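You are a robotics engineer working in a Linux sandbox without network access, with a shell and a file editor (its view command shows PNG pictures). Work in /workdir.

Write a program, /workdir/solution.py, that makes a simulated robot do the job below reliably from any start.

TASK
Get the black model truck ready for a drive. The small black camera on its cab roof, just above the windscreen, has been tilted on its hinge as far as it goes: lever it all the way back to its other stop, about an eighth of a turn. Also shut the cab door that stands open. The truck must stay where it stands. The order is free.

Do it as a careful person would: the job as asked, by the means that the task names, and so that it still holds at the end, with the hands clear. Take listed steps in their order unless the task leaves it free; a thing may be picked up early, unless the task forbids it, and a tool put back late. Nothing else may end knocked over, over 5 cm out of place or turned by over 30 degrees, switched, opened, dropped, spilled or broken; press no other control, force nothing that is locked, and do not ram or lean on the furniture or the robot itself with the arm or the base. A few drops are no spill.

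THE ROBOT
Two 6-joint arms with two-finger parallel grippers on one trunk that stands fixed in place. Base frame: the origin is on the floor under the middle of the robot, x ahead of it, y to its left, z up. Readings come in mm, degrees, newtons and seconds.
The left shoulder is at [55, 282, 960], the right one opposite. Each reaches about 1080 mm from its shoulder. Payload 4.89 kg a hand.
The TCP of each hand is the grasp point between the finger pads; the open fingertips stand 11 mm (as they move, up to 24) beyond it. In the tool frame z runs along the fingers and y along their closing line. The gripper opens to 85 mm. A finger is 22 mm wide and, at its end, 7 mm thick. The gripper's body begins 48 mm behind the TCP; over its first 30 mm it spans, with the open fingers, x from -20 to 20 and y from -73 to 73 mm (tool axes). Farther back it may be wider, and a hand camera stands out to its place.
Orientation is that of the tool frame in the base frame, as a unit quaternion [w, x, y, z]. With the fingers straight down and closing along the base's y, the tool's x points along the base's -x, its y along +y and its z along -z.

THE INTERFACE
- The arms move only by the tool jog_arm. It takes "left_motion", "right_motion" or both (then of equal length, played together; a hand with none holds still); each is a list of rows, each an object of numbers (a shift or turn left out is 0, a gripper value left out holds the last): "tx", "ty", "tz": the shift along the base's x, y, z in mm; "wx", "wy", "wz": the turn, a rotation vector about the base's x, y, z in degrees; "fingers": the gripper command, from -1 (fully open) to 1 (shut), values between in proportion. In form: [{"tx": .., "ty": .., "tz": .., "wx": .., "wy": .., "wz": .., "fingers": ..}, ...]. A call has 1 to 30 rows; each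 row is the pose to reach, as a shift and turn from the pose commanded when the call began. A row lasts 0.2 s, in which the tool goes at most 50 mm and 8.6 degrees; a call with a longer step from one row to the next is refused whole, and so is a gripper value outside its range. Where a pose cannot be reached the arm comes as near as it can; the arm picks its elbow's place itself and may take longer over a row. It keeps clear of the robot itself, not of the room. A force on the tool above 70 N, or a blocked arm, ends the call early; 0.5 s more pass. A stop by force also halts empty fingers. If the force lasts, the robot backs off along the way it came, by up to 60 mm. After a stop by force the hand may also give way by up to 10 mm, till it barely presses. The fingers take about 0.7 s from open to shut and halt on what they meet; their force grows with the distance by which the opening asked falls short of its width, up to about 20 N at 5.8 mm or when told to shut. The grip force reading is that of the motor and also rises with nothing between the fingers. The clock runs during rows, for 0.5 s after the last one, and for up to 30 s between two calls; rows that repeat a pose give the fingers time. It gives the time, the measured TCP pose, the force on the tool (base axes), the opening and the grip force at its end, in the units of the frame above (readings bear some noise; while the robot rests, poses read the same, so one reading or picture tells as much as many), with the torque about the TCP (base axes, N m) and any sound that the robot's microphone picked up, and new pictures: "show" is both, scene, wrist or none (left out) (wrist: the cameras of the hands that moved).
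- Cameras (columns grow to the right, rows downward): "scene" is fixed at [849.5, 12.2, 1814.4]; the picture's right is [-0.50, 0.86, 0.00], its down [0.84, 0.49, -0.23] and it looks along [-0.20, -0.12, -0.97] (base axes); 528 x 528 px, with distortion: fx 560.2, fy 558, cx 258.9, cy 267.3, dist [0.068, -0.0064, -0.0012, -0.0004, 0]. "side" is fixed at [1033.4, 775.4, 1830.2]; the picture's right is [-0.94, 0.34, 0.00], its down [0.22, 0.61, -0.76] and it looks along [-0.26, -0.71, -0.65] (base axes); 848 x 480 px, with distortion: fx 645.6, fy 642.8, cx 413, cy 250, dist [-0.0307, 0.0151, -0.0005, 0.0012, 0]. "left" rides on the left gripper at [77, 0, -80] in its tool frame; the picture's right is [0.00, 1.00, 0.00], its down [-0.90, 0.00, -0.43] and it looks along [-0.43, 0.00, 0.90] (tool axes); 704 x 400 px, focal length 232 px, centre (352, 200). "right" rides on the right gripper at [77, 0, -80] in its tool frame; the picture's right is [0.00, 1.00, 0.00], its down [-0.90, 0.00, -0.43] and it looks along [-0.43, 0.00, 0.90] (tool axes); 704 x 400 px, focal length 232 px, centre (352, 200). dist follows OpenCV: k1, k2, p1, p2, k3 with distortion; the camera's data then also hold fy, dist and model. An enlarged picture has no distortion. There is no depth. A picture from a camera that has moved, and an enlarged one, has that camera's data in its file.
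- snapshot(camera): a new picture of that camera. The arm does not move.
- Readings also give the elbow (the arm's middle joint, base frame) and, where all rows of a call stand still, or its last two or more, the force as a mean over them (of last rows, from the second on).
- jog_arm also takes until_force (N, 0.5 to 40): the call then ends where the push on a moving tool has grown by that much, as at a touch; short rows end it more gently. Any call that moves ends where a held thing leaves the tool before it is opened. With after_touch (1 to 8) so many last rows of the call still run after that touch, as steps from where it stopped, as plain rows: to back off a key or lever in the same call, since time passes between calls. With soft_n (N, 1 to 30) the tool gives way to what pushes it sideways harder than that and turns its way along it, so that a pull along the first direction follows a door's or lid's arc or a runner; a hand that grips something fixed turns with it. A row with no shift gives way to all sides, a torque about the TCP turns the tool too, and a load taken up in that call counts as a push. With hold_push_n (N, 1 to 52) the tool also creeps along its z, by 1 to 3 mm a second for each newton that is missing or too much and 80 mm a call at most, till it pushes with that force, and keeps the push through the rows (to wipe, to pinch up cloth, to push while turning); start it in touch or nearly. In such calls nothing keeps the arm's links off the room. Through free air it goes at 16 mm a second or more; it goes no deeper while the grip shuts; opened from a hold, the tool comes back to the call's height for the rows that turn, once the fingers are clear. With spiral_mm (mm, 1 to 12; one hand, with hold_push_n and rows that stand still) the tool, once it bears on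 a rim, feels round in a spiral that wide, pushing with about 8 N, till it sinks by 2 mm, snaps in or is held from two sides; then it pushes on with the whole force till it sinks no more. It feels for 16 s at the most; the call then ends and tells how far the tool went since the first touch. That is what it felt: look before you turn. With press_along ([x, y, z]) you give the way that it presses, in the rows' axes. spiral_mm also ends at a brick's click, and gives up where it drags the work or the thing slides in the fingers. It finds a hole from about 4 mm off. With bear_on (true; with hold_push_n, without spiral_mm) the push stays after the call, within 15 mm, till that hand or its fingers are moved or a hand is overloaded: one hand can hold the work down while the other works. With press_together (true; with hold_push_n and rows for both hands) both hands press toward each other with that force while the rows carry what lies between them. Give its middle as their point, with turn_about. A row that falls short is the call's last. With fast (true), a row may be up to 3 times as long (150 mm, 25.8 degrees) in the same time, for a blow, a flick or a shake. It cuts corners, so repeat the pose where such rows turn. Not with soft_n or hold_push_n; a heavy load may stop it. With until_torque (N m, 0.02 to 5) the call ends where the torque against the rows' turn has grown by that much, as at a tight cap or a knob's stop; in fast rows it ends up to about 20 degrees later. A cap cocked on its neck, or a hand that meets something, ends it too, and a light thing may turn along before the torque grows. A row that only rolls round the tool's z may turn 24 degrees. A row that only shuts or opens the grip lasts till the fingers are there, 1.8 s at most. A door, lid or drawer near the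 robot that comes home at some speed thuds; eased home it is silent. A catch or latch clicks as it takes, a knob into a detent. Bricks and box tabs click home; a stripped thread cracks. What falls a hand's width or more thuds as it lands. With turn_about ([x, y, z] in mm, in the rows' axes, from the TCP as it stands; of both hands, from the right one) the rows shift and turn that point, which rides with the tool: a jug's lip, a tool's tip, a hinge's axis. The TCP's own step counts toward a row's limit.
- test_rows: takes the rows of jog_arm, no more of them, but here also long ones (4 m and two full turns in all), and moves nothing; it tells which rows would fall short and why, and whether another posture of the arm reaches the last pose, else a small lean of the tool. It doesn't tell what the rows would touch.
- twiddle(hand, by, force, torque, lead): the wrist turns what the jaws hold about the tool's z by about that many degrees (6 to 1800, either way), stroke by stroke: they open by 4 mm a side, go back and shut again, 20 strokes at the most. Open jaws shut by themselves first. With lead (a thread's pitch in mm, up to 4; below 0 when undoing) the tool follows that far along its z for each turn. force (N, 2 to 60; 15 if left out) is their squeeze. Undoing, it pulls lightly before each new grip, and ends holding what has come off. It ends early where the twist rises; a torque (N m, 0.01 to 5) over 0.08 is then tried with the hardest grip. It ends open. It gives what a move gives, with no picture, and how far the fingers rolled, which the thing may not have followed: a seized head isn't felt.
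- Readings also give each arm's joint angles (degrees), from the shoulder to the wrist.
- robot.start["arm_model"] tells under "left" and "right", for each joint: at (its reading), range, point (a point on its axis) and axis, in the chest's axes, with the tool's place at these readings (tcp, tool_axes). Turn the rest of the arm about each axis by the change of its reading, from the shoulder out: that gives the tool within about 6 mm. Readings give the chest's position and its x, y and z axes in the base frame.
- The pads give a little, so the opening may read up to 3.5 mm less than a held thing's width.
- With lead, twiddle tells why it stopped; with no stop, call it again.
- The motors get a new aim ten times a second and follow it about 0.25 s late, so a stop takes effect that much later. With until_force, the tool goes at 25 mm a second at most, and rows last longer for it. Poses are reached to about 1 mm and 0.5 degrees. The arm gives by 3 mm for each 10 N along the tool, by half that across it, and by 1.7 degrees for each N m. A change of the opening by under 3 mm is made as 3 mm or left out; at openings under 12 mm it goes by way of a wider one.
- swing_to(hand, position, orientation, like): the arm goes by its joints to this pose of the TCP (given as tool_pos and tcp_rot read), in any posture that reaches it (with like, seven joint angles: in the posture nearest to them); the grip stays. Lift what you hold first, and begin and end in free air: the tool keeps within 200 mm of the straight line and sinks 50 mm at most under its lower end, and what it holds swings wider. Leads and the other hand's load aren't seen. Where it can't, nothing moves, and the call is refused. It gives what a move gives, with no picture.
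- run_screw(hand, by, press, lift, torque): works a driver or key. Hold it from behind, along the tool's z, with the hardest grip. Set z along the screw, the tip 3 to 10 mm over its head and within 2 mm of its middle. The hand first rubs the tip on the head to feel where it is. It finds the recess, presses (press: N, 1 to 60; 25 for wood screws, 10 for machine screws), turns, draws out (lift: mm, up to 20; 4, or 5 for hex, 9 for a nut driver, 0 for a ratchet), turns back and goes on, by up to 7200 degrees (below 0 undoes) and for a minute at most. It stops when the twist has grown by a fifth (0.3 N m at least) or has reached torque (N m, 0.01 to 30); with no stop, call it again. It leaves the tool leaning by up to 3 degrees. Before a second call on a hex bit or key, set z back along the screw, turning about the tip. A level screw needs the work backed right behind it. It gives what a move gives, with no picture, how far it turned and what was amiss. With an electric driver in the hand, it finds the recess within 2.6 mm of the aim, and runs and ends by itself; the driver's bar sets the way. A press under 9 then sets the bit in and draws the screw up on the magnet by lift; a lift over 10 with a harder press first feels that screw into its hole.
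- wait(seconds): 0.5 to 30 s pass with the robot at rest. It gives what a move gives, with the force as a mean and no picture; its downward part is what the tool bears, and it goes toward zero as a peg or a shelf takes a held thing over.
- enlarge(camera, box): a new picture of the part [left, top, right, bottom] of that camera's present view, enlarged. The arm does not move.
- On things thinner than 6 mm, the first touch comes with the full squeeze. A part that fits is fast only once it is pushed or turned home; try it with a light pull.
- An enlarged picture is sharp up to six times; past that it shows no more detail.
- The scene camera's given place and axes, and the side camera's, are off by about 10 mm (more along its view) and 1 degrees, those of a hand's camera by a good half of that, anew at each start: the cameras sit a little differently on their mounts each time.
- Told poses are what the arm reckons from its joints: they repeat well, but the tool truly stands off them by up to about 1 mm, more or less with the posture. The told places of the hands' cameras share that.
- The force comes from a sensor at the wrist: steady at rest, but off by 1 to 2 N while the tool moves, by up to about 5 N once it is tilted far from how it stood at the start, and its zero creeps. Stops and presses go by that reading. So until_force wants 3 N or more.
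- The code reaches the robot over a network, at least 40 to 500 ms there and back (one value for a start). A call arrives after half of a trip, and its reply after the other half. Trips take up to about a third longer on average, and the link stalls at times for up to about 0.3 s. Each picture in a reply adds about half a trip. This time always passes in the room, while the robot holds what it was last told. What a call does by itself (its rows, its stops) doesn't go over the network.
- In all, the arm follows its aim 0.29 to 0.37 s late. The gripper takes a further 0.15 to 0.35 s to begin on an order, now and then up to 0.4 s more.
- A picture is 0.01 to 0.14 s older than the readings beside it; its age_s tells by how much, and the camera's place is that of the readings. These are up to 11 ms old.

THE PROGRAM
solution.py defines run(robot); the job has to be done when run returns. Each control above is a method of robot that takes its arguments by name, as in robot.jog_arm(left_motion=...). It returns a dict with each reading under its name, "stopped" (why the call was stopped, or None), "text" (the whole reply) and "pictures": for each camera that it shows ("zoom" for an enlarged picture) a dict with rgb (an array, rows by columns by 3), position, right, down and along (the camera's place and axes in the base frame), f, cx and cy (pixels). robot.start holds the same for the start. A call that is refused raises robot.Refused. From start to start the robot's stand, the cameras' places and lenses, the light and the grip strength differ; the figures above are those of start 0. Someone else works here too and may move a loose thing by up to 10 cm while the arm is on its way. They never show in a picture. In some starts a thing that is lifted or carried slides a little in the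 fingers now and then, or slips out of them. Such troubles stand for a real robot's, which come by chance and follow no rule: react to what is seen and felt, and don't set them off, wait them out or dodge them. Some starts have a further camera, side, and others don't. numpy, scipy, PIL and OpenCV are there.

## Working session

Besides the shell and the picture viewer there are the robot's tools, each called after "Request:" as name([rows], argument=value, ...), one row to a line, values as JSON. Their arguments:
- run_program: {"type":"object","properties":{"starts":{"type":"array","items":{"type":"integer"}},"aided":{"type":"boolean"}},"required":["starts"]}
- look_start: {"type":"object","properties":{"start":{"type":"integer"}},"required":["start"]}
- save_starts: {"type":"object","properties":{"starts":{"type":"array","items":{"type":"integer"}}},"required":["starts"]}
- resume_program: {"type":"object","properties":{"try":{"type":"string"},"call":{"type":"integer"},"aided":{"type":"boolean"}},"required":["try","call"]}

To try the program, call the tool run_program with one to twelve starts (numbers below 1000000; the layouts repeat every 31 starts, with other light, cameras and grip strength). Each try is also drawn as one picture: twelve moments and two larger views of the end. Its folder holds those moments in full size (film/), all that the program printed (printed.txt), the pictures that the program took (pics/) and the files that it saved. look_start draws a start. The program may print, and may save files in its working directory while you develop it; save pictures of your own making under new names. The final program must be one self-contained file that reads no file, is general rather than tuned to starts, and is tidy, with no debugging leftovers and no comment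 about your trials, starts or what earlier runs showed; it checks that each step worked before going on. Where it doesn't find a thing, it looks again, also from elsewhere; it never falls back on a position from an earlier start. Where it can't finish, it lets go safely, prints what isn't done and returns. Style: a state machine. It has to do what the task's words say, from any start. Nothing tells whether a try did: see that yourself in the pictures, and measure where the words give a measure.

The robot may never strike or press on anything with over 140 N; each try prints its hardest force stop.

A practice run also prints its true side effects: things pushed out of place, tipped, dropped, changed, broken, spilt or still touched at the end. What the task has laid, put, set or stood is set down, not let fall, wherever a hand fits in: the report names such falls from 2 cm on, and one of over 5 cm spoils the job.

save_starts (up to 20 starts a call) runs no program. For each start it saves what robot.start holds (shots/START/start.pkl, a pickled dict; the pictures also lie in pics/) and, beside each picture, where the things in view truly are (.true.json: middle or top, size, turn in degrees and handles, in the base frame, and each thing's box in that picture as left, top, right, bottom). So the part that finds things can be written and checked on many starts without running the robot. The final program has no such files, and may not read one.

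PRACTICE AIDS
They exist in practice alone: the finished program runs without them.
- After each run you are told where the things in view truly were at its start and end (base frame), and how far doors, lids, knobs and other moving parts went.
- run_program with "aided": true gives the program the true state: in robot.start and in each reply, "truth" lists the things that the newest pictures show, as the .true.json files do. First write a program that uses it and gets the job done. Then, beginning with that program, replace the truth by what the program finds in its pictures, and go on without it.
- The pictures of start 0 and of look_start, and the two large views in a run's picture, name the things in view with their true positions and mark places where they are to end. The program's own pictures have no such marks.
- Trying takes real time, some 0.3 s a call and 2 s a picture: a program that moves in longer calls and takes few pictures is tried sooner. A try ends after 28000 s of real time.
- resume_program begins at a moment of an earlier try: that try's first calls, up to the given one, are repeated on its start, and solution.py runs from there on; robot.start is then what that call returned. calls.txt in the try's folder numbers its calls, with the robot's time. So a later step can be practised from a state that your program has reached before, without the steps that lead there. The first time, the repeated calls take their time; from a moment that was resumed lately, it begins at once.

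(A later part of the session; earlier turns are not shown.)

Request:
run_program(starts=[1,4,7,10,13], aided=true)

```text
start 1: the program ran to its end; ended at 74 s after 46 calls; force stops 0; side effects: none; picture: runs/016_start1/film.png
truly, at the start (base frame, mm): truck camera middle [1001.0, 42.0, 938.0], turned to 48.0 degrees (shut 0.0, open 48.0); cab door middle [909.0, 54.0, 862.0], turned to 50.0 degrees (shut 0.0, open 65.0)
truly, at the end (base frame, mm): truck camera middle [1001.0, 42.0, 936.0], turned to -0.0 degrees (shut 0.0, open 48.0); cab door middle [941.0, 40.0, 862.0], turned to 0.0 degrees (shut 0.0, open 65.0)
truly, parts that move: truck camera turns from 0 (shut) to 48 (open) degrees: 48 at the start, -0 to 48 on the way, -0 at the end; cab door turns from 0 (shut) to 65 (open) degrees: 50 at the start, 0 to 50 on the way, 0 at the end; cab door turns from 0 (shut) to 65 (open) degrees: 50 at the start, 50 to 50 on the way, 50 at the end; video aerial turns from -50 (shut) to 50 (open) degrees: 0 at the start, 0 to 0 on the way, 0 at the end; cooling fan turns from 0 (shut) to 360 (open) degrees: 0 at the start, 0 to 0 on the way, 0 at the end; video lead turns from -50 (shut) to 50 (open) degrees: 0 at the start, 0 to 0.1 on the way, 0.1 at the end; video loom turns from -25 (shut) to 25 (open) degrees: -0 at the start, -0 to -0 on the way, -0 at the end; motor lead turns from 0 (shut) to 60 (open) degrees: -0 at the start, -0 to -0 on the way, -0 at the end
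       click [[2.3, 0.6, 5.4]]
y 41.0 check_lens 50.0 left [] [2.1, 0.0, 0.6, -1.0] door 0.0 0.0 tilt 47.5 48.0
      stopped in row 9 (left hand): the force on the too None [[3.3, 0.2, 6.8]]
y 38.3 check_lens 68.0 left [] [2.0, -0.7, 0.7, -1.0] door 0.0 0.0 tilt -1.5 -0.0
Done: the cab door is shut and the roof camera is at its stop.

start 4: the program ran to its end; ended at 68 s after 48 calls; force stops 0; side effects: none; picture: runs/016_start4/film.png
truly, at the start (base frame, mm): truck camera middle [1001.0, 42.0, 938.0], turned to 48.0 degrees (shut 0.0, open 48.0); cab door middle [909.0, 54.0, 862.0], turned to 50.0 degrees (shut 0.0, open 65.0); radio aerial middle [923.0, -127.0, 859.0], turned to 0.6 degrees (shut -45.0, open 3.0)
truly, at the end (base frame, mm): truck camera middle [1001.0, 42.0, 936.0], turned to -0.0 degrees (shut 0.0, open 48.0); cab door middle [941.0, 41.0, 862.0], turned to 0.0 degrees (shut 0.0, open 65.0); radio aerial middle [923.0, -128.0, 858.0], turned to 1.1 degrees (shut -45.0, open 3.0)
truly, parts that move: truck camera turns from 0 (shut) to 48 (open) degrees: 48 at the start, -0 to 48 on the way, -0 at the end; cab door turns from 0 (shut) to 65 (open) degrees: 50 at the start, 0 to 50 on the way, 0 at the end; radio aerial turns from -45 (shut) to 3 (open) degrees: 0.6 at the start, 0.6 to 1.1 on the way, 1.1 at the end; cab door turns from 0 (shut) to 65 (open) degrees: 50 at the start, 0 to 50 on the way, 0 at the end; video aerial turns from -50 (shut) to 50 (open) degrees: 0 at the start, 0 to 0 on the way, 0 at the end; cooling fan turns from 0 (shut) to 360 (open) degrees: 0 at the start, 0 to 0 on the way, 0 at the end; video lead turns from -50 (shut) to 50 (open) degrees: 0 at the start,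 0 to 0.1 on the way, 0.1 at the end; video loom turns from -25 (shut) to 25 (open) degrees: -0 at the start, -0 to -0 on the way, -0 at the end
       click [[-0.4, 0.4, 0.6]]
y 40.8 check_lens 46.6 left [] [1.1, -0.2, 0.0, -0.5] door 0.0 0.0 tilt 48.0 48.0
      stopped in row 10 (left hand): the force on the to None [[-0.2, 0.6, 2.3]]
y 39.6 check_lens 62.6 left [] [1.0, 0.6, -0.7, -0.5] door 0.0 0.0 tilt 0.0 -0.0
Done: the cab door is shut and the roof camera is at its stop.

start 7: the program ran to its end; ended at 91 s after 54 calls; force stops 0; side effects: none; picture: runs/016_start7/film.png
truly, at the start (base frame, mm): truck camera middle [1001.0, 42.0, 938.0], turned to 48.0 degrees (shut 0.0, open 48.0); cab door middle [909.0, 54.0, 862.0], turned to 50.0 degrees (shut 0.0, open 65.0)
truly, at the end (base frame, mm): truck camera middle [1001.0, 38.0, 936.0], turned to -0.0 degrees (shut 0.0, open 48.0); cab door middle [941.0, 37.0, 862.0], turned to 0.0 degrees (shut 0.0, open 65.0)
truly, parts that move: truck camera turns from 0 (shut) to 48 (open) degrees: 48 at the start, -0 to 48 on the way, -0 at the end; cab door turns from 0 (shut) to 65 (open) degrees: 50 at the start, 0 to 50 on the way, 0 at the end; cab door turns from 0 (shut) to 65 (open) degrees: 50 at the start, 0 to 50 on the way, 0 at the end; video aerial turns from -50 (shut) to 50 (open) degrees: 0 at the start, 0 to 0 on the way, -0 at the end; cooling fan turns from 0 (shut) to 360 (open) degrees: 0 at the start, 0 to 0 on the way, -0 at the end; video lead turns from -50 (shut) to 50 (open) degrees: 0 at the start, 0 to 0.2 on the way, 0.2 at the end; video loom turns from -25 (shut) to 25 (open) degrees: -0 at the start, -0 to -0 on the way, -0 at the end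; motor lead turns from 0 (shut) to 60 (open) degrees: -0 at the start, -0 to -0 on the way, -0 at the end
       click [[0.1, 0.2, -1.5]]
y 40.5 check_lens 51.4 left [] [2.0, -0.5, -0.3, -0.5] door 0.0 0.0 tilt 48.5 48.0
y 34.6 check_lens 69.9 left [] [1.7, -0.4, 0.1, -0.5] door 0.0 0.0 tilt 8.5 9.3
      stopped in row 10 (left hand): the force on the to None [[0.2, -0.3, 0.0]]
y 35.1 check_lens 84.7 left [] [1.7, 0.1, -0.3, -0.5] door 0.0 0.0 tilt -1.0 -0.0
Done: the cab door is shut and the roof camera is at its stop.

start 10: the program ran to its end; ended at 86 s after 56 calls; force stops 0; side effects: none; picture: runs/016_start10/film.png
truly, at the start (base frame, mm): truck camera middle [1001.0, 42.0, 938.0], turned to 48.0 degrees (shut 0.0, open 48.0); cab door middle [909.0, 54.0, 862.0], turned to 50.0 degrees (shut 0.0, open 65.0); radio aerial middle [923.0, -127.0, 859.0], turned to 0.6 degrees (shut -45.0, open 3.0); motor lead middle [947.0, -65.0, 863.0], turned to -0.0 degrees (shut 0.0, open 60.0)
truly, at the end (base frame, mm): truck camera middle [1001.0, 36.0, 936.0], turned to -0.0 degrees (shut 0.0, open 48.0); cab door middle [941.0, 34.0, 862.0], turned to 0.0 degrees (shut 0.0, open 65.0); radio aerial middle [923.0, -135.0, 858.0], turned to 1.4 degrees (shut -45.0, open 3.0); motor lead middle [947.0, -72.0, 863.0], turned to -0.0 degrees (shut 0.0, open 60.0)
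truly, parts that move: truck camera turns from 0 (shut) to 48 (open) degrees: 48 at the start, -0 to 48 on the way, -0 at the end; cab door turns from 0 (shut) to 65 (open) degrees: 50 at the start, 0 to 50 on the way, 0 at the end; radio aerial turns from -45 (shut) to 3 (open) degrees: 0.6 at the start, 0.6 to 1.4 on the way, 1.4 at the end; motor lead turns from 0 (shut) to 60 (open) degrees: -0 at the start, -0 to -0 on the way, -0 at the end; cab door turns from 0 (shut) to 65 (open) degrees: 50 at the start, 0 to 50 on the way, 0 at the end; video aerial turns from -50 (shut) to 50 (open) degrees: 0 at the start, 0 to 0 on the way, 0 at the end; cooling fan turns from 0 (shut) to 360 (open) degrees: 0 at the start, 0 to 0 on the way, 0 at the end; video lead turns from -50 (shut) to 50 (open) degrees: 0 at the start, 0 to 0.2 on the way, 0.2 at the end
       click [[-1.3, -0.1, -0.3]]
y 40.6 check_lens 47.8 left [] [0.7, -0.4, -0.6, -0.5] door -0.5 0.0 tilt 47.5 48.0
y 34.7 check_lens 65.9 left [] [0.3, -0.3, -0.7, -0.5] door -0.5 0.0 tilt 6.0 7.4
      stopped in row 9 (left hand): the force on the too None [[-0.7, 0.5, 0.7]]
y 32.6 check_lens 79.8 left [] [0.2, -0.4, -0.7, -0.5] door -0.5 0.0 tilt -1.0 -0.0
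Done: the cab door is shut and the roof camera is at its stop.

start 13: the program ran to its end; ended at 69 s after 48 calls; force stops 0; side effects: none; picture: runs/016_start13/film.png
truly, at the start (base frame, mm): truck camera middle [1001.0, 42.0, 938.0], turned to 48.0 degrees (shut 0.0, open 48.0); cab door middle [909.0, 54.0, 862.0], turned to 50.0 degrees (shut 0.0, open 65.0)
truly, at the end (base frame, mm): truck camera middle [1001.0, 42.0, 936.0], turned to -0.0 degrees (shut 0.0, open 48.0); cab door middle [941.0, 41.0, 862.0], turned to 0.0 degrees (shut 0.0, open 65.0)
truly, parts that move: truck camera turns from 0 (shut) to 48 (open) degrees: 48 at the start, -0 to 48 on the way, -0 at the end; cab door turns from 0 (shut) to 65 (open) degrees: 50 at the start, 0 to 50 on the way, 0 at the end; cab door turns from 0 (shut) to 65 (open) degrees: 50 at the start, 50 to 50 on the way, 50 at the end; video aerial turns from -50 (shut) to 50 (open) degrees: 0 at the start, 0 to 0 on the way, 0 at the end; cooling fan turns from 0 (shut) to 360 (open) degrees: 0 at the start, 0 to 0 on the way, 0 at the end; video lead turns from -50 (shut) to 50 (open) degrees: 0 at the start, 0 to 0.1 on the way, 0.1 at the end; video loom turns from -25 (shut) to 25 (open) degrees: -0 at the start, -0 to -0 on the way, -0 at the end; motor lead turns from 0 (shut) to 60 (open) degrees: -0 at the start, -0 to -0 on the way, -0 at the end
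       click [[-0.6, 0.6, 0.0]]
y 41.1 check_lens 46.4 left [] [0.1, 0.1, -0.1, -0.5] door 0.0 0.0 tilt 48.5 48.0
      stopped in row 10 (left hand): the force on the to None [[0.1, 0.5, 1.3]]
y 39.2 check_lens 63.2 left [] [0.1, 0.2, -0.6, -0.5] door 0.0 0.0 tilt -0.5 -0.0
Done: the cab door is shut and the roof camera is at its stop.
```

```bash
cd /workdir && ls && wc -l dev/main.py && cat dev/main.py
```

```text
dev
dump.py
m1.png
m2.png
m_scene.png
m_side.png
pics
runs
shots
solution.py
start0
669 dev/main.py
"""Get the model truck ready: shut its open cab door and lever its roof camera to the stop.

The landmark is the pale blue bracket that carries the roof camera. A drawing of it is
matched to the pictures, which gives the truck's pose; the door and the lens are then
measured and pushed in the truck's own axes. The truck rolls at a light touch, so each
push follows the arc of its hinge and ends by feel. Units: mm, degrees, newtons.
"""
from collections import Counter, namedtuple
from enum import Enum, auto

import cv2
import numpy as np
from scipy.optimize import least_squares
from scipy.spatial.transform import Rotation

# The truck in its own axes: the origin is the middle of the roof camera's hinge, x runs
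# along that hinge away from the robot, y toward the bonnet and z up.
HINGE = np.zeros(3)
PLATE = [(-16.2, 8.5), (-16, 10.7), (-14.3, 12.5), (-11.5, 12.9), (-8.8, 12), (-6.8, 9.6),
         (-5, 7.8), (-2.5, 7.3), (10, 7.4), (15, 8.3), (19.5, 9.7), (22.3, 9.3), (24, 7),
         (23.8, 4), (21, 2), (13, 2), (11.5, -10), (16, -12.3), (19, -12.8), (19.6, -16),
         (18, -18.2), (14.5, -18.3), (11.5, -16.5), (8, -13.6), (0, -13.5), (-4, -14.5),
         (-7.5, -17.2), (-12.5, -19.3), (-14.6, -17.8), (-14.8, -14.5), (-12.8, -11.5),
         (-10.7, -9.3), (-10.2, -6), (-10.2, 1.5), (-11, 3.6), (-14.5, 5.7)]
CHEEK = [(3.7, -10.3), (3.1, 0.8), (2.1, 2.4), (0, 2.9), (-2.5, 2.4), (-5, 0.8),
         (-15.5, -7.5), (-16.8, -10.3)]
LENS_RIM = np.array([0, 11.1, 5.8])          # top front edge of the level lens
FULL_TILT = 48                               # the lens is level at the other stop
DOOR_HINGE = np.array([-63.4, 41.1, 0])
DOOR_PANEL = np.array([-1, -57, -85])        # where the door is pushed, from its hinge
DOOR_MIDDLE = np.array([-78, 6, -75])        # the middle of the handle's swing

# Where the roof may be, in the base frame.
ROOF_HEIGHTS = (800, 1080)
BENCH_BEGINS = 450

# The fingertips in the tool frame. The hand's camera hangs below, on the side of +x.
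LOWER_EDGE = np.array([11, 0, 24])
UPPER_EDGE = np.array([-11, 0, 24])
SEEN_SHUT = (10.45, 0, 22.6)                 # the rounded tips, as that camera sees them
SEEN_OPEN = (10.45, 3.6, 9.8)                # y counts outward from the pad's face
FINGER_BOX = [192, 170, 512, 352]

Station = namedtuple("Station", "elevation distance pitch zoom")
FAR = Station(42, 290, 40, 2.2)
NEAR = Station(30, 190, 36, 3.3)
OVER_DOOR = Station(45, 250, 45, 3)
LEVEL = Station(3, 150, 22, 4)

SURE = 0.7                                   # least correlation that counts as seen
DOOR_AJAR = 8                                # from here on the door is shut by feel
DOOR_SHUT = 2                                # the largest angle that counts as shut
DOOR_SHUT_AFTER_CLICK = 4
LENS_ALMOST = 6                              # from here on the lens is pressed by feel
LENS_HOME = 1.5                              # the largest tilt that counts as at the stop
MOST_VISITS = 10                             # to any one state, before the job is given up


# ---------------------------------------------------------------- geometry

def turn(axis, degrees):
    return Rotation.from_euler(axis, degrees, degrees=True).as_matrix()


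def direction(azimuth, dip):
    return turn("z", azimuth) @ turn("y", dip)[:, 0]


def pointing(azimuth, pitch):
    """Tool axes with the fingers along that direction and the hand's camera below."""
    return turn("z", azimuth) @ turn("y", 90 + pitch)


def arc(start, end, step):
    """Falling angles from about start to end; only end if start is below it already."""
    return np.arange(end, max(start, end) + step / 2, step)[::-1]


class Truck(namedtuple("Truck", "hinge yaw")):
    """The truck's pose in the base frame."""

    @property
    def axes(self):
        return turn("z", self.yaw)

    def to_base(self, points):
        return self.hinge + points @ self.axes.T

    def tool_pose(self, edge, place, axes):
        """The tool pose that lays a fingertip edge on a place, both in truck axes."""
        return self.to_base(place - axes @ edge), self.axes @ axes


def door_pose(truck, angle, gap=0):
    """The fingertips a gap away from the outside of the door at that angle."""
    place = DOOR_HINGE + turn("z", -angle) @ (DOOR_PANEL - [gap, 0, 0])
    return truck.tool_pose(UPPER_EDGE, place, pointing(-0.35 * angle, 30))


def lens_pose(truck, lean, tilt, gap=0):
    """The fingertips a gap above the lens's rim. They roll with it and come level a
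    little before it does, so that the last press has no share along the wheels. Their
    edge lies askew by the lean, and is set to cross the lens's crest at the front."""
    roll = turn("x", 0.9 * max(tilt - LENS_ALMOST, 0))
    place = turn("x", tilt) @ LENS_RIM + roll @ [0.08 * lean, 0.5, gap]
    return truck.tool_pose(LOWER_EDGE, place, roll @ pointing(lean, 27))


# ---------------------------------------------------------------- drawing the model

def prism(outline, axis, low, high):
    flat = np.asarray(outline, float)
    return np.stack([np.insert(flat, axis, end, axis=1) for end in (low, high)])


def circle(a, b, radius):
    angles = np.linspace(0, 2 * np.pi, 16, endpoint=False)
    return np.column_stack([a + radius * np.cos(angles), b + radius * np.sin(angles)])


def oblong(a0, a1, b0, b1):
    return [(a0, b0), (a1, b0), (a1, b1), (a0, b1)]


BASE_PLATE = prism(PLATE, 2, -11.9, -10.35)
CHEEKS = [prism(CHEEK, 0, -9.6, -7.6), prism(CHEEK, 0, 7.9, 9.9)]
SCREW = [prism(circle(0, 0, 0.9), 0, -20, -9.6), prism(circle(0, 0, 1.9), 0, -21, -19.5)]
BLOCK = prism(oblong(11.7, 23.3, -11.4, 3.8), 2, -10.3, 3)
HANDLE = prism(oblong(-0.3, 2.7, -70.5, -58.5), 2, -68.4, -65.8)
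ROOF_CAMERA = [prism(oblong(-6.2, 6.2, -5, 6.2), 1, -5.6, -2.9),
               prism(oblong(-7, 7, -6.2, 7.4), 1, -2.9, 1.7),
               prism(circle(0, 0.6, 4.3), 1, 1.7, 8),
               prism(circle(0, 0.6, 5.4), 1, 5, 7.1),
               prism(circle(0, 0.6, 5.2), 1, 7.7, 11.1)]


def roof_camera(tilt):
    return [solid @ turn("x", tilt).T for solid in ROOF_CAMERA]


def draw(view, truck, layers, margin):
    """Paint (solids, shade) layers in order. Gives the patch and its top left pixel."""
    shapes = [(view.project(truck.to_base(solid)), shade)
              for solids, shade in layers for solid in solids]
    corners = np.concatenate([ends.reshape(-1, 2) for ends, _ in shapes])
    border = margin * view.scale_at(truck.hinge)
    low, high = np.floor(corners.min(0) - border), np.ceil(corners.max(0) + border)
    width, height = (high - low).astype(int)
    fine = np.zeros((3 * height, 3 * width), np.uint8)
    for ends, shade in shapes:
        a, b = np.round(16 * (3 * (ends - low) - 0.5)).astype(np.int32)
        for face in (a, b, *np.stack([a, np.roll(a, 1, 0), np.roll(b, 1, 0), b], axis=1)):
            cv2.fillPoly(fine, [face], 255 * shade, shift=4)
    patch = cv2.resize(fine, (width, height), interpolation=cv2.INTER_AREA)
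    return patch.astype(np.float32) / 255, low


def draw_bracket(view, truck, tilt):
    """What shows of the pale blue bracket between the black parts that it carries."""
    eye = (view.origin - truck.hinge) @ truck.axes[:, 0]
    slices = [(SCREW, 0), (CHEEKS[:1], 1), (roof_camera(tilt), 0), (CHEEKS[1:], 1), ([BLOCK], 0)]
    slices.sort(key=lambda part: -abs(part[0][0][..., 0].mean() - eye))
    return draw(view, truck, [([BASE_PLATE], 1)] + slices, margin=3)


# ---------------------------------------------------------------- measuring in pictures

class View:
    """A picture's geometry, with the camera's shift and turn on its mount put right."""

    def __init__(self, picture, mount=np.zeros(6)):
        told = np.column_stack([picture["right"], picture["down"], picture["along"]])
        self.origin = picture["position"] + told @ mount[:3]
        self.axes = told @ Rotation.from_rotvec(mount[3:], degrees=True).as_matrix()
        self.f = picture["f"]
        self.centre = np.array([picture["cx"], picture["cy"]])

    def project(self, points):
        local = (points - self.origin) @ self.axes
        return self.centre + self.f * local[..., :2] / local[..., 2:]

    def ray(self, pixel):
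        ray = self.axes @ np.append((pixel - self.centre) / self.f, 1)
        return ray / np.linalg.norm(ray)

    def scale_at(self, point):
        """Pixels to the mm at that point."""
        return self.f / ((point - self.origin) @ self.axes[:, 2])


def shrunk(picture, factor):
    rgb = cv2.resize(picture["rgb"], None, fx=factor, fy=factor, interpolation=cv2.INTER_AREA)
    return dict(picture, rgb=rgb, **{key: picture[key] * factor for key in ("f", "cx", "cy")})


def smoothed(picture):
    return cv2.GaussianBlur(picture["rgb"].astype(np.float32), (0, 0), 0.7)


def pale_blue(picture):
    """How like the bracket each pixel's hue is, 0 to 1. The dark greys set the white."""
    rgb = smoothed(picture) + 6
    green, blue = np.log(rgb[..., 1] / rgb[..., 0]), np.log(rgb[..., 2] / rgb[..., 1])
    level = rgb.mean(axis=2)
    grey = (level > 20) & (abs(green) < 0.25) & (abs(blue) < 0.25)
    if grey.any():
        grey &= level <= np.percentile(level[grey], 40)
        green, blue = green - np.median(green[grey]), blue - np.median(blue[grey])
    too_far = ((blue - 0.05) / 0.1) ** 2 + (np.maximum(green - 0.25, 0) / 0.08) ** 2
    return np.clip(green / 0.16, 0, 1) * np.exp(-too_far)


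def cut(image, corner, shape):
    shift = np.float32([[1, 0, -corner[0]], [0, 1, -corner[1]]])
    return cv2.warpAffine(image, shift, (int(shape[1]), int(shape[0])))


def match(image, patch, corner, slack):
    """The best correlation within slack pixels of the patch's place, and the shift to it."""
    around = cut(image, corner - slack, np.add(patch.shape, 2 * slack))
    around[::2, ::2] += 0.002                # a blank area has no defined correlation
    scores = cv2.matchTemplate(around, patch, cv2.TM_CCOEFF_NORMED)
    _, best, _, (u, v) = cv2.minMaxLoc(scores)
    shift = np.array([u, v], float) - slack
    for axis, (line, at) in enumerate(((scores[v], u), (scores[:, u], v))):
        if 0 < at < len(line) - 1:
            before, top, after = line[at - 1:at + 2]
            shift[axis] += 0.5 * (after - before) / max(2 * top - before - after, 1e-9)
    return best, shift


def sight_bracket(view, hue, truck, tilt, reach):
    """The correlation and the hinge's pixel, looking so many mm around its supposed place."""
    slack = int(reach * view.scale_at(truck.hinge))
    score, shift = match(hue, *draw_bracket(view, truck, tilt), slack)
    return score, view.project(truck.hinge) + shift


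def likely_places(picture, count=6):
    """Points at roof height behind pale blue specks on dark ground, the likeliest first."""
    view, level = View(picture), picture["rgb"].max(axis=2)
    height = np.mean(ROOF_HEIGHTS)
    scale = view.f * max(-view.axes[2, 2], 0.4) / max(view.origin[2] - height, 200)
    dark = (level < np.percentile(level, 30)).astype(np.float32)
    promise = (cv2.GaussianBlur(pale_blue(picture) ** 2, (0, 0), 12 * scale)
               * cv2.GaussianBlur(dark, (0, 0), 30 * scale) ** 2)
    places = []
    for _ in range(5 * count):
        pixel = cv2.minMaxLoc(promise)[3]
        cv2.circle(promise, pixel, int(45 * scale), 0, -1)
        ray = view.ray(np.array(pixel))
        if ray[2] < -0.2:
            place = view.origin + ray * (height - view.origin[2]) / ray[2]
            if place[0] > BENCH_BEGINS:
                places.append(place)
    return places[:count]


def spot_truck(picture, mount, place, distances, yaws, tilt):
    """Try the bracket at these distances and yaws around a place in one picture."""
    picture = shrunk(picture, min(1, 1.5 / View(picture).scale_at(place)))
    view, hue = View(picture, mount), pale_blue(picture)

    def best_of(pixel, distances, yaws, reach):
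        tries = [(*sight_bracket(view, hue, Truck(view.origin + distance * view.ray(pixel), yaw),
                                 tilt, reach), distance, yaw)
                 for distance in distances for yaw in yaws]
        return max(tries, key=lambda found: found[0])

    _, pixel, distance, yaw = best_of(view.project(place), distances, yaws, 70)
    score, pixel, distance, yaw = best_of(pixel, distance * np.geomspace(0.88, 1.14, 11),
                                          yaw + np.arange(-9, 10, 3), 6)
    return score, Truck(view.origin + distance * view.ray(pixel), yaw)


def fingertip(finger, ground, columns):
    """The pixel at the top middle of what is dark in one picture and not in the other."""
    front, back = (smoothed(picture)[:, columns].mean(axis=2) + 1 for picture in (finger, ground))
    cover = np.clip(1 - front / back, 0, 1)
    count, labels, stats, _ = cv2.connectedComponentsWithStats(np.uint8(cover > 0.3))
    if count < 2:
        return None
    blob = 1 + np.argmax(stats[1:, cv2.CC_STAT_AREA])
    top, height = stats[blob, cv2.CC_STAT_TOP], stats[blob, cv2.CC_STAT_HEIGHT]
    if top < 4 or height < 20:
        return None
    middle = np.nonzero(labels[top + 2:top + 5] == blob)[1].mean()
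    edge = cover[top - 4:top + 5, max(int(middle) - 3, 0):int(middle) + 4].mean(axis=1)
    return np.array([columns.start + middle, top + 4.5 - edge.sum() / edge[-1]])


def adjust(marks, sightings, hinge):
    """Solve for the camera's mount and the hinge's place.

    marks: (picture, pixel, known point); sightings: (picture, pixel of the hinge).
    Gives the mount, the hinge and the worst miss in mm.
    """
    def misses(unknowns):
        rows = []
        for picture, pixel, point in marks + [(*seen, unknowns[6:]) for seen in sightings]:
            view = View(picture, unknowns[:6])
            rows.extend((view.project(point) - pixel) / view.scale_at(point))
        return np.array(rows)

    def cost(unknowns):
        return np.concatenate([misses(unknowns) / 0.25, unknowns[:3] / 6, unknowns[3:6] / 0.6,
                               (unknowns[6:] - hinge) / 30])

    best = least_squares(cost, np.concatenate([np.zeros(6), hinge])).x
    return best[:6], best[6:], abs(misses(best)).max()


def fit_truck(pictures, marks, mount, truck, tilt):
    """The truck's pose from several hand pictures, the mount, and whether they all agree."""
    hues = [pale_blue(picture) for picture in pictures]

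    def sight_all(truck, reach):
        return [sight_bracket(View(picture, mount), hue, truck, tilt, reach)
                for picture, hue in zip(pictures, hues)]

    for reach, step in ((25, 2), (4, 0.5)):
        pixels = [pixel for _, pixel in sight_all(truck, reach)]
        mount, hinge, miss = adjust(marks, list(zip(pictures, pixels)), truck.hinge)
        truck = max((Truck(hinge, truck.yaw + step * k) for k in range(-4, 5)),
                    key=lambda pose: sum(score for score, _ in sight_all(pose, 2)))
    return truck, mount, miss < 2 and all(score > SURE for score, _ in sight_all(truck, 2))
< truncated lines 340-359 >
...   behind = np.percentile(cut(level, corner, frame.shape), 80)
    dark = np.clip((0.9 - level / behind) / 0.25, 0, 1).astype(np.float32)
    tries = []
    for tilt in np.arange(-6, FULL_TILT + 8, 0.5):
        outline, low = draw(view, truck, [(roof_camera(tilt) + CHEEKS + [BLOCK], 1)], margin=0)
        score, _ = match(dark, cut(outline, corner - low, frame.shape), corner, slack=3)
        tries.append((score, tilt))
    score, tilt = max(tries)
    return tilt if score > 0.8 else None


def enlarge(robot, camera, shape, pixel, zoom):
    """An enlarged picture around a pixel of a camera whose pictures have that shape."""
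    whole = np.array([shape[1], shape[0]])
    size = np.round(whole / max(zoom, 1))
    corner = np.round(np.clip(pixel - size / 2, 0, whole - size))
    box = [int(value) for value in (*corner, *(corner + size))]
    return robot.enlarge(camera=camera, box=box)["pictures"]["zoom"]


# ---------------------------------------------------------------- one hand

class Blocked(Exception):
    """The hand met something where free air was expected."""


class Hand:
    def __init__(self, robot, name):
        self.robot, self.name, self.reply = robot, name, robot.start
        self.side = 1 if name == "left" else -1
        self.lean = -10 * self.side          # the fingers point inward, which eases the reach
        self.home = position, axes = self.pose()
        self.first_picture = robot.start["pictures"][name]
        view = View(self.first_picture)
        self.eye, self.eye_axes = (view.origin - position) @ axes, axes.T @ view.axes
        self.marks, self.mount = [], np.zeros(6)
        self.clicked = False

    def reading(self, key):
        return np.array(self.reply[f"{self.name}_{key}"], float)

    def pose(self):
        w, x, y, z = self.reading("tcp_rot")
        return self.reading("tool_pos"), Rotation.from_quat([x, y, z, w]).as_matrix()

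    def step_to(self, pose):
        """The shift and the rotation vector from the present pose to that one."""
        position, axes = self.pose()
        rotation = Rotation.from_matrix(pose[1] @ axes.T).as_rotvec(degrees=True)
        return np.concatenate([pose[0] - position, rotation])

    def motion(self, steps, **more):
        keys = ("tx", "ty", "tz", "wx", "wy", "wz")
        return {f"{self.name}_motion": [dict(zip(keys, map(float, step)), **more) for step in steps]}

    def reaches(self, poses):
        answer = self.robot.test_rows(**self.motion(map(self.step_to, poses)))
        return "every row is in reach" in answer["text"]

    def jog(self, steps, touch=None):
        """Run the steps; tell whether they were cut short by a touch of that force."""
        guard = {"until_force": touch} if touch else {}
        self.reply = self.robot.jog_arm(**self.motion(steps), **guard)
        self.clicked |= "click" in str(self.reply.get("heard"))
        return bool(self.reply["stopped"])

    def follow(self, poses, touch):
        return self.jog([self.step_to(pose) for pose in poses], touch)

    def shift(self, by, rows, touch=None):
        return self.jog([np.multiply(by, row / rows) for row in range(1, rows + 1)], touch)

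    def move(self, pose, pace=35, touch=None):
        """Go straight through free air, at so many mm a row."""
        step = self.step_to(pose)
        rows = max(np.linalg.norm(step[:3]) / pace, np.linalg.norm(step[3:]) / 7, 1)
        if self.shift(step, min(int(np.ceil(rows)), 30), touch):
            raise Blocked(self.reply["stopped"])

    def set_fingers(self, command):
        self.reply = self.robot.jog_arm(**self.motion([()] * 6, fingers=command))

    def go_home(self):
        """Draw back and up, clear of the truck, and return to where the hand began."""
        position, axes = self.pose()
        if np.linalg.norm(position - self.home[0]) > 10:
            self.move((position + [-50, 0, 70], axes), pace=20)
            self.move(self.home)

    def go_to_station(self, point, azimuth, station, heading):
        axes = pointing(heading + self.lean, station.pitch)
        eye = point - station.distance * direction(azimuth, station.elevation)
        self.move((eye - axes @ self.eye, axes))

    def picture_of(self, point, zoom):
        position, axes = self.pose()
        right, down, along = (axes @ self.eye_axes).T
        now = dict(self.first_picture, position=position + axes @ self.eye,
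                   right=right, down=down, along=along)
        pixel = View(now, self.mount).project(point)
        return enlarge(self.robot, self.name, now["rgb"].shape, pixel, zoom)

    def calibrate(self):
        """Find how the camera sits on the hand from the open and the shut fingertips."""
        pictures, widths = [], []
        for command in (-1, 1):
            self.set_fingers(command)
            widths.append(self.reading("grip_width"))
            pictures.append(self.robot.enlarge(camera=self.name, box=FINGER_BOX)["pictures"]["zoom"])
        opened, shut = pictures
        third = opened["rgb"].shape[1] // 3
        spread = np.add(SEEN_OPEN, [0, widths[0] / 2, 0])
        position, axes = self.pose()
        marks = [(finger, fingertip(finger, ground, slice(k * third, (k + 1) * third)),
                  position + axes @ tip)
                 for k, (finger, ground, tip) in enumerate([(opened, shut, spread * [1, -1, 1]),
                                                            (shut, opened, SEEN_SHUT),
                                                            (opened, shut, spread)])]
        if widths[1] > 2 or any(pixel is None for _, pixel, _ in marks):
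            return False
        mount, _, miss = adjust(marks, [], position)
        if miss > 1 or np.linalg.norm(mount[:3]) > 30:
            return False
        self.marks, self.mount = marks, mount
        return True


# ---------------------------------------------------------------- the state machine

class State(Enum):
    FIND = auto()
    SURVEY = auto()
    CHOOSE_HAND = auto()
    CALIBRATE = auto()
    LOCATE = auto()
    CHECK_DOOR = auto()
    SHUT_DOOR = auto()
    CHECK_LENS = auto()
    LEVER_LENS = auto()
    FINISH = auto()


class Job:
    """Each state is the method of its name, which returns the next state. The door comes
    first: while it stands open it is in the way of the hand's camera."""

    def __init__(self, robot):
        self.robot = robot
        self.hands = [Hand(robot, "left"), Hand(robot, "right")]
        self.hand = self.truck = self.door = None
        self.tilt = FULL_TILT
        self.door_shut = self.lens_home = self.latched = self.stop_felt = False
        self.visits = Counter()

    def run(self):
        state = State.FIND
        while state is not State.FINISH and self.visits[state] < MOST_VISITS:
            self.visits[state] += 1
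            try:
                state = getattr(self, state.name.lower())()
            except (Blocked, self.robot.Refused) as trouble:
                print(f"{state.name} was cut short: {trouble}")
                state = State.FIND
        self.finish()

    def clear_hands(self):
        for hand in self.hands:
            hand.go_home()

    def look(self, place, station, azimuth=0):
        """A hand picture of a place on the truck, seen from that station."""
        point = self.truck.to_base(place)
        self.hand.go_to_station(point, self.truck.yaw + azimuth, station, self.truck.yaw)
        return self.hand.picture_of(point, station.zoom)

    def search(self, camera):
        """Look for the bracket all over a camera's view; tell whether it was found."""
        picture = self.robot.snapshot(camera=camera)["pictures"][camera]
        view, shape = View(picture), picture["rgb"].shape
        for place in likely_places(picture):
            zoom = min(shape[0] / (170 * view.scale_at(place)), 6)
            close = enlarge(self.robot, camera, shape, view.project(place), zoom)
            slant = np.linalg.norm(place - view.origin) / (view.origin[2] - place[2])
            far, near = slant * np.maximum(view.origin[2] - np.array(ROOF_HEIGHTS), 120)
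            distances = np.exp(np.arange(np.log(near), np.log(far), 0.1))
            score, truck = spot_truck(close, np.zeros(6), place, distances,
                                      np.arange(-180, 180, 12), self.tilt)
            if score > SURE:
                self.truck = truck
                return True
        return False

    def within_reach(self, hand, spare):
        farther = Truck(self.truck.to_base(np.array([spare, 0, 0])), self.truck.yaw)
        return hand.reaches([lens_pose(farther, hand.lean, FULL_TILT, gap=14),
                             lens_pose(farther, hand.lean, 0), door_pose(farther, 0)])

    def find(self):
        """Look for the truck with the fixed cameras; pass over those that led nowhere."""
        self.clear_hands()
        cameras = [name for name in ("scene", "side") if name in self.robot.start["pictures"]]
        spent = (self.visits[State.FIND] - 1) // 2 % (len(cameras) + 1)
        return State.CHOOSE_HAND if any(map(self.search, cameras[spent:])) else State.SURVEY

    def survey(self):
        """Look for the truck with the hands' cameras, from high over the bench's edge."""
        for hand in self.hands:
            for across, heading in ((200, -20), (300, 15)):
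                position = np.array([BENCH_BEGINS + 300, hand.side * across, ROOF_HEIGHTS[1] + 130])
                hand.move((position, pointing(hand.side * heading, 55)))
                if self.search(hand.name):
                    hand.go_home()
                    return State.CHOOSE_HAND
            hand.go_home()
        return State.FIND

    def choose_hand(self):
        """Take the hand on the truck's side, unless the other one has more reach to spare."""
        self.clear_hands()
        hands = sorted(self.hands, key=lambda hand: -hand.side * self.truck.hinge[1])
        for spare in (20, 0, -40):
            for hand in hands:
                if self.within_reach(hand, spare):
                    self.hand = hand
                    return State.LOCATE if hand.marks else State.CALIBRATE
        print("Neither hand reaches the place where the truck was seen.")
        return State.FIND

    def calibrate(self):
        """Calibrate high over the bench, where the fingers stand against the far wall."""
        yaw = self.truck.yaw
        for pitch in (35, 20, 50):
            self.hand.go_to_station(self.truck.hinge, yaw, FAR._replace(pitch=pitch), yaw)
            if self.hand.calibrate():
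                return State.LOCATE
        return State.FIND

    def locate(self):
        """Measure the truck's pose from a far picture and two near ones."""
        hand = self.hand
        pictures = [self.look(HINGE, FAR, hand.lean)]
        score, truck = spot_truck(pictures[0], hand.mount, self.truck.hinge,
                                  FAR.distance * np.geomspace(0.8, 1.25, 5),
                                  self.truck.yaw + np.arange(-24, 25, 12), self.tilt)
        if score < SURE:
            return State.FIND
        self.truck = truck
        pictures += [self.look(HINGE, NEAR, hand.lean + aside) for aside in (-22, 22)]
        truck, mount, agreed = fit_truck(pictures, hand.marks, hand.mount, truck, self.tilt)
        if not agreed:
            return State.LOCATE
        self.truck, hand.mount = truck, mount
        return State.CHECK_DOOR if self.within_reach(hand, 0) else State.CHOOSE_HAND

    def check_door(self):
        """Read the door's angle from its handle."""
        for azimuth in (0, 15, -15):
            picture = self.look(DOOR_MIDDLE, OVER_DOOR, azimuth)
            self.door = door_angle(picture, self.hand.mount, self.truck)
            if self.door is not None:
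                self.door_shut = self.door < (DOOR_SHUT_AFTER_CLICK if self.latched else DOOR_SHUT)
                return State.CHECK_LENS if self.door_shut else State.SHUT_DOOR
        return State.LOCATE

    def shut_door(self):
        """Swing the door nearly home, then nudge it on till its catch clicks or it resists."""
        hand, inward = self.hand, self.truck.axes[:, 0]
        beside, axes = door_pose(self.truck, self.door, gap=25)
        hand.move((beside + [0, 0, 100] - 20 * inward, axes))
        hand.move((beside, axes), pace=5, touch=6)
        rest, hand.clicked = hand.reading("contact_force"), False
        swing = [door_pose(self.truck, angle) for angle in arc(self.door + 5, DOOR_AJAR, 3.5)]
        if not hand.follow(swing, touch=4):
            for _ in range(12):
                if hand.clicked or np.linalg.norm(hand.reading("contact_force") - rest) > 5:
                    break
                hand.shift(1.2 * inward, rows=1)
        self.latched = hand.clicked
        hand.shift(-30 * inward, rows=3)
        hand.shift([0, 0, 140] - 20 * inward, rows=5)
        return State.LOCATE

    def check_lens(self):
        """Look along the hinge: this gives the tilt, and the hinge's place more exactly."""
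        picture = self.look(HINGE, LEVEL)
        view = View(picture, self.hand.mount)
        score, pixel = sight_bracket(view, pale_blue(picture), self.truck, self.tilt, 6)
        ray = view.ray(pixel)
        truck = Truck(view.origin + ray * ((self.truck.hinge - view.origin) @ ray), self.truck.yaw)
        tilt = lens_tilt(picture, self.hand.mount, truck) if score > SURE else None
        if tilt is None:
            return State.LOCATE
        self.truck, self.tilt = truck, tilt
        self.lens_home = self.stop_felt and tilt <= LENS_HOME
        return State.FINISH if self.lens_home else State.LEVER_LENS

    def lever_lens(self):
        """Lead the lens down its arc, then press it straight down till the stop is felt."""
        hand, truck = self.hand, self.truck
        above, axes = lens_pose(truck, hand.lean, self.tilt, gap=14)
        hand.move((above + [0, 0, 12], axes), pace=10, touch=8)
        hand.move(lens_pose(truck, hand.lean, self.tilt, gap=3), pace=3, touch=4)
        swing = [lens_pose(truck, hand.lean, tilt) for tilt in arc(self.tilt, LENS_ALMOST, 2.5)]
        self.stop_felt = hand.follow(swing, touch=5) or hand.shift([0, 0, -5.6], rows=14, touch=3)
        hand.shift([0, 0, 3], rows=6)
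        hand.shift([0, 0, 20], rows=3)
        return State.CHECK_LENS

    def finish(self):
        """Take the hands clear and tell how the job stands."""
        try:
            self.clear_hands()
        except (Blocked, self.robot.Refused) as trouble:
            print(f"A hand could not go all the way back: {trouble}")
        if not self.door_shut:
            print("Not done: the cab door was not seen shut.")
        if not self.lens_home:
            print("Not done: the roof camera was not seen at its stop.")
        if self.door_shut and self.lens_home:
            print("Done: the cab door is shut and the roof camera is at its stop.")


def run(robot):
    Job(robot).run()
```

```bash
cd /workdir && cat dev/dbg.py && ls dev runs
```

```text
# ---- DEBUG
import pickle, time
_LOG=[]; _T={}
def _wrapfn(name):
    f=globals()[name]
    def g(*a,**k):
        r=f(*a,**k); _LOG.append((name,a,k,r)); return r
    globals()[name]=g
for _n in ('spot_truck','fit_truck','door_angle','lens_tilt','fingertip'): _wrapfn(_n)
class _Spy:
    def __init__(s,r): s.r=r; s.start=r.start; s.Refused=r.Refused; s.note(r.start)
    def note(s,rep):
        for t in rep.get('truth') or []:
            if t['name']=='truck camera': _T['cam']=t
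            if t['name']=='cab door' and 'cam' in _T and t['pivot'][0]<_T['cam']['pivot'][0]: _T['door']=t
    def __getattr__(s,n):
        f=getattr(s.r,n)
        def g(**k):
            rep=f(**k); s.note(rep); _T['t']=rep.get('t',_T.get('t'))
            if n=='jog_arm' and (rep['stopped'] or rep.get('heard')): print('     ',(rep['stopped'] or '')[:50],rep.get('heard'),[rep[h+'_contact_force'] for h in ('left','right') if h+'_motion' in k])
            if n=='jog_arm' and _T.get('lever') and 'cam' in _T: print('        y',_T['cam']['pivot'][1],_T['cam']['now'],end='')
            return rep
        return g
def _wrap(name):
    f=getattr(Job,name)
    def g(s):
        n=len(_LOG); r=f(s); c=_T.get('cam'); d=_T.get('door')
        sc=[round(x[3][0],2) for x in _LOG[n:] if x[0]=='spot_truck']
        if name=='check_lens': print('y %.1f'%s.truck.hinge[1],name,_T.get('t'),s.hand and s.hand.name,sc,s.truck and np.round(np.append(s.truck.hinge-(c['pivot'] if c else 0),s.truck.yaw),1).tolist(),'door',s.door,d and d['now'],'tilt',s.tilt,c and c['now'])
        _LOG.append(('state',name,c,d)); return r
    setattr(Job,name,g)
for _s in State:
    if _s is not State.FINISH: _wrap(_s.name.lower())
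_mv=Hand.move
def _move(s,pose,**k):
    _mv(s,pose,**k); e=s.step_to(pose)
    if np.linalg.norm(e[:3])>2.5 or np.linalg.norm(e[3:])>1.5: print('      short',np.round(e,1))
Hand.move=_move
def run(robot):
    try: Job(_Spy(robot)).run()
    finally:
        pickle.dump([tuple(x[:3])+((tuple(x[3][0]),)+x[3][1:] if x[0]=='fit_truck' else (x[3][0],tuple(x[3][1])) if x[0]=='spot_truck' else x[3],) if x[0]=='state' else (x[0],tuple(tuple(v) if isinstance(v,Truck) else v for v in x[1])) for x in _LOG],open('log.pkl','wb'))
dev:
ba1.py
ba2.py
ba3.py
collect1.py
collect2.py
data.py
dbg.py
fault.py
geo.py
grid.py
h0.npy
lib.py
main.py
mont.py
reach.py
rect.py
show.py
t1.py
t2.py
t3.py
t4.py
t5.py
t6.py
t7.py
t8.py
t9.py
vis.py

runs:
003_start0
004_start0
005_start0
006_start0
007_start0
007_start2
008_start2
009_start1
009_start11
009_start13
009_start19
009_start3
009_start5
009_start6
009_start9
010_start3
011_start3
012_start1
012_start3
012_start5
013_start0
013_start11
013_start13
013_start19
013_start2
013_start6
013_start9
014_start13
015_start10
015_start12
015_start14
015_start15
015_start4
015_start7
015_start8
016_start1
016_start10
016_start13
016_start4
016_start7
```

```bash
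cd /workdir && ls runs/016_start7 runs/016_start7/pics runs/016_start7/film && cat runs/016_start7/printed.txt && cat runs/016_start7/calls.txt | cut -c1-200
```

```text
runs/016_start7:
calls.txt
film
film.png
log.pkl
pics
printed.txt
solution.py

runs/016_start7/film:
00_0s.png
01_7s.png
02_13s.png
03_23s.png
04_29s.png
05_40s.png
06_46s.png
07_57s.png
08_65s.png
09_76s.png
10_82s.png
11_91s.png

runs/016_start7/pics:
000_left.json
000_left.png
000_right.json
000_right.png
000_scene.json
000_scene.png
000_side.json
000_side.png
001_scene.json
001_scene.png
002_zoom.json
002_zoom.png
007_zoom.json
007_zoom.png
009_zoom.json
009_zoom.png
012_zoom.json
012_zoom.png
014_zoom.json
014_zoom.png
016_zoom.json
016_zoom.png
020_zoom.json
020_zoom.png
034_zoom.json
034_zoom.png
036_zoom.json
036_zoom.png
039_zoom.json
039_zoom.png
042_zoom.json
042_zoom.png
045_zoom.json
045_zoom.png
055_zoom.json
055_zoom.png
066_zoom.json
066_zoom.png
       click [[0.1, 0.2, -1.5]]
y 40.5 check_lens 51.4 left [] [2.0, -0.5, -0.3, -0.5] door 0.0 0.0 tilt 48.5 48.0
y 34.6 check_lens 69.9 left [] [1.7, -0.4, 0.1, -0.5] door 0.0 0.0 tilt 8.5 9.3
      stopped in row 10 (left hand): the force on the to None [[0.2, -0.3, 0.0]]
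y 35.1 check_lens 84.7 left [] [1.7, 0.1, -0.3, -0.5] door 0.0 0.0 tilt -1.0 -0.0
Done: the cab door is shut and the roof camera is at its stop.
1 0.2 s snapshot
2 0.7 s enlarge
3 1.6 s test_rows
4 5.1 s jog_arm
5 7.2 s jog_arm
6 7.5 s enlarge
7 10.7 s jog_arm
8 11.1 s enlarge
9 12.6 s jog_arm
10 12.9 s enlarge
11 15.1 s jog_arm
12 15.4 s enlarge
13 17.3 s jog_arm
14 17.6 s enlarge
15 18.2 s test_rows
16 20.5 s jog_arm
17 20.9 s enlarge
18 22.8 s jog_arm
19 28.7 s jog_arm
20 33.0 s jog_arm
21 34.1 s jog_arm
22 35.3 s jog_arm
23 36.5 s jog_arm
24 38.1 s jog_arm
25 40.0 s jog_arm
26 41.9 s jog_arm
27 42.3 s enlarge
28 44.3 s jog_arm
29 44.6 s enlarge
30 46.4 s jog_arm
31 46.7 s enlarge
32 47.4 s test_rows
33 49.0 s jog_arm
34 49.3 s enlarge
35 51.4 s jog_arm
36 51.7 s enlarge
37 54.4 s jog_arm
38 56.9 s jog_arm
39 61.4 s jog_arm
40 65.0 s jog_arm
41 67.1 s jog_arm
42 68.6 s jog_arm
43 69.9 s jog_arm
44 70.2 s enlarge
45 73.2 s jog_arm
46 75.7 s jog_arm
47 77.0 s jog_arm
48 79.8 s jog_arm
49 81.9 s jog_arm
50 83.4 s jog_arm
51 84.7 s jog_arm
52 85.0 s enlarge
53 87.3 s jog_arm
54 90.8 s jog_arm
```

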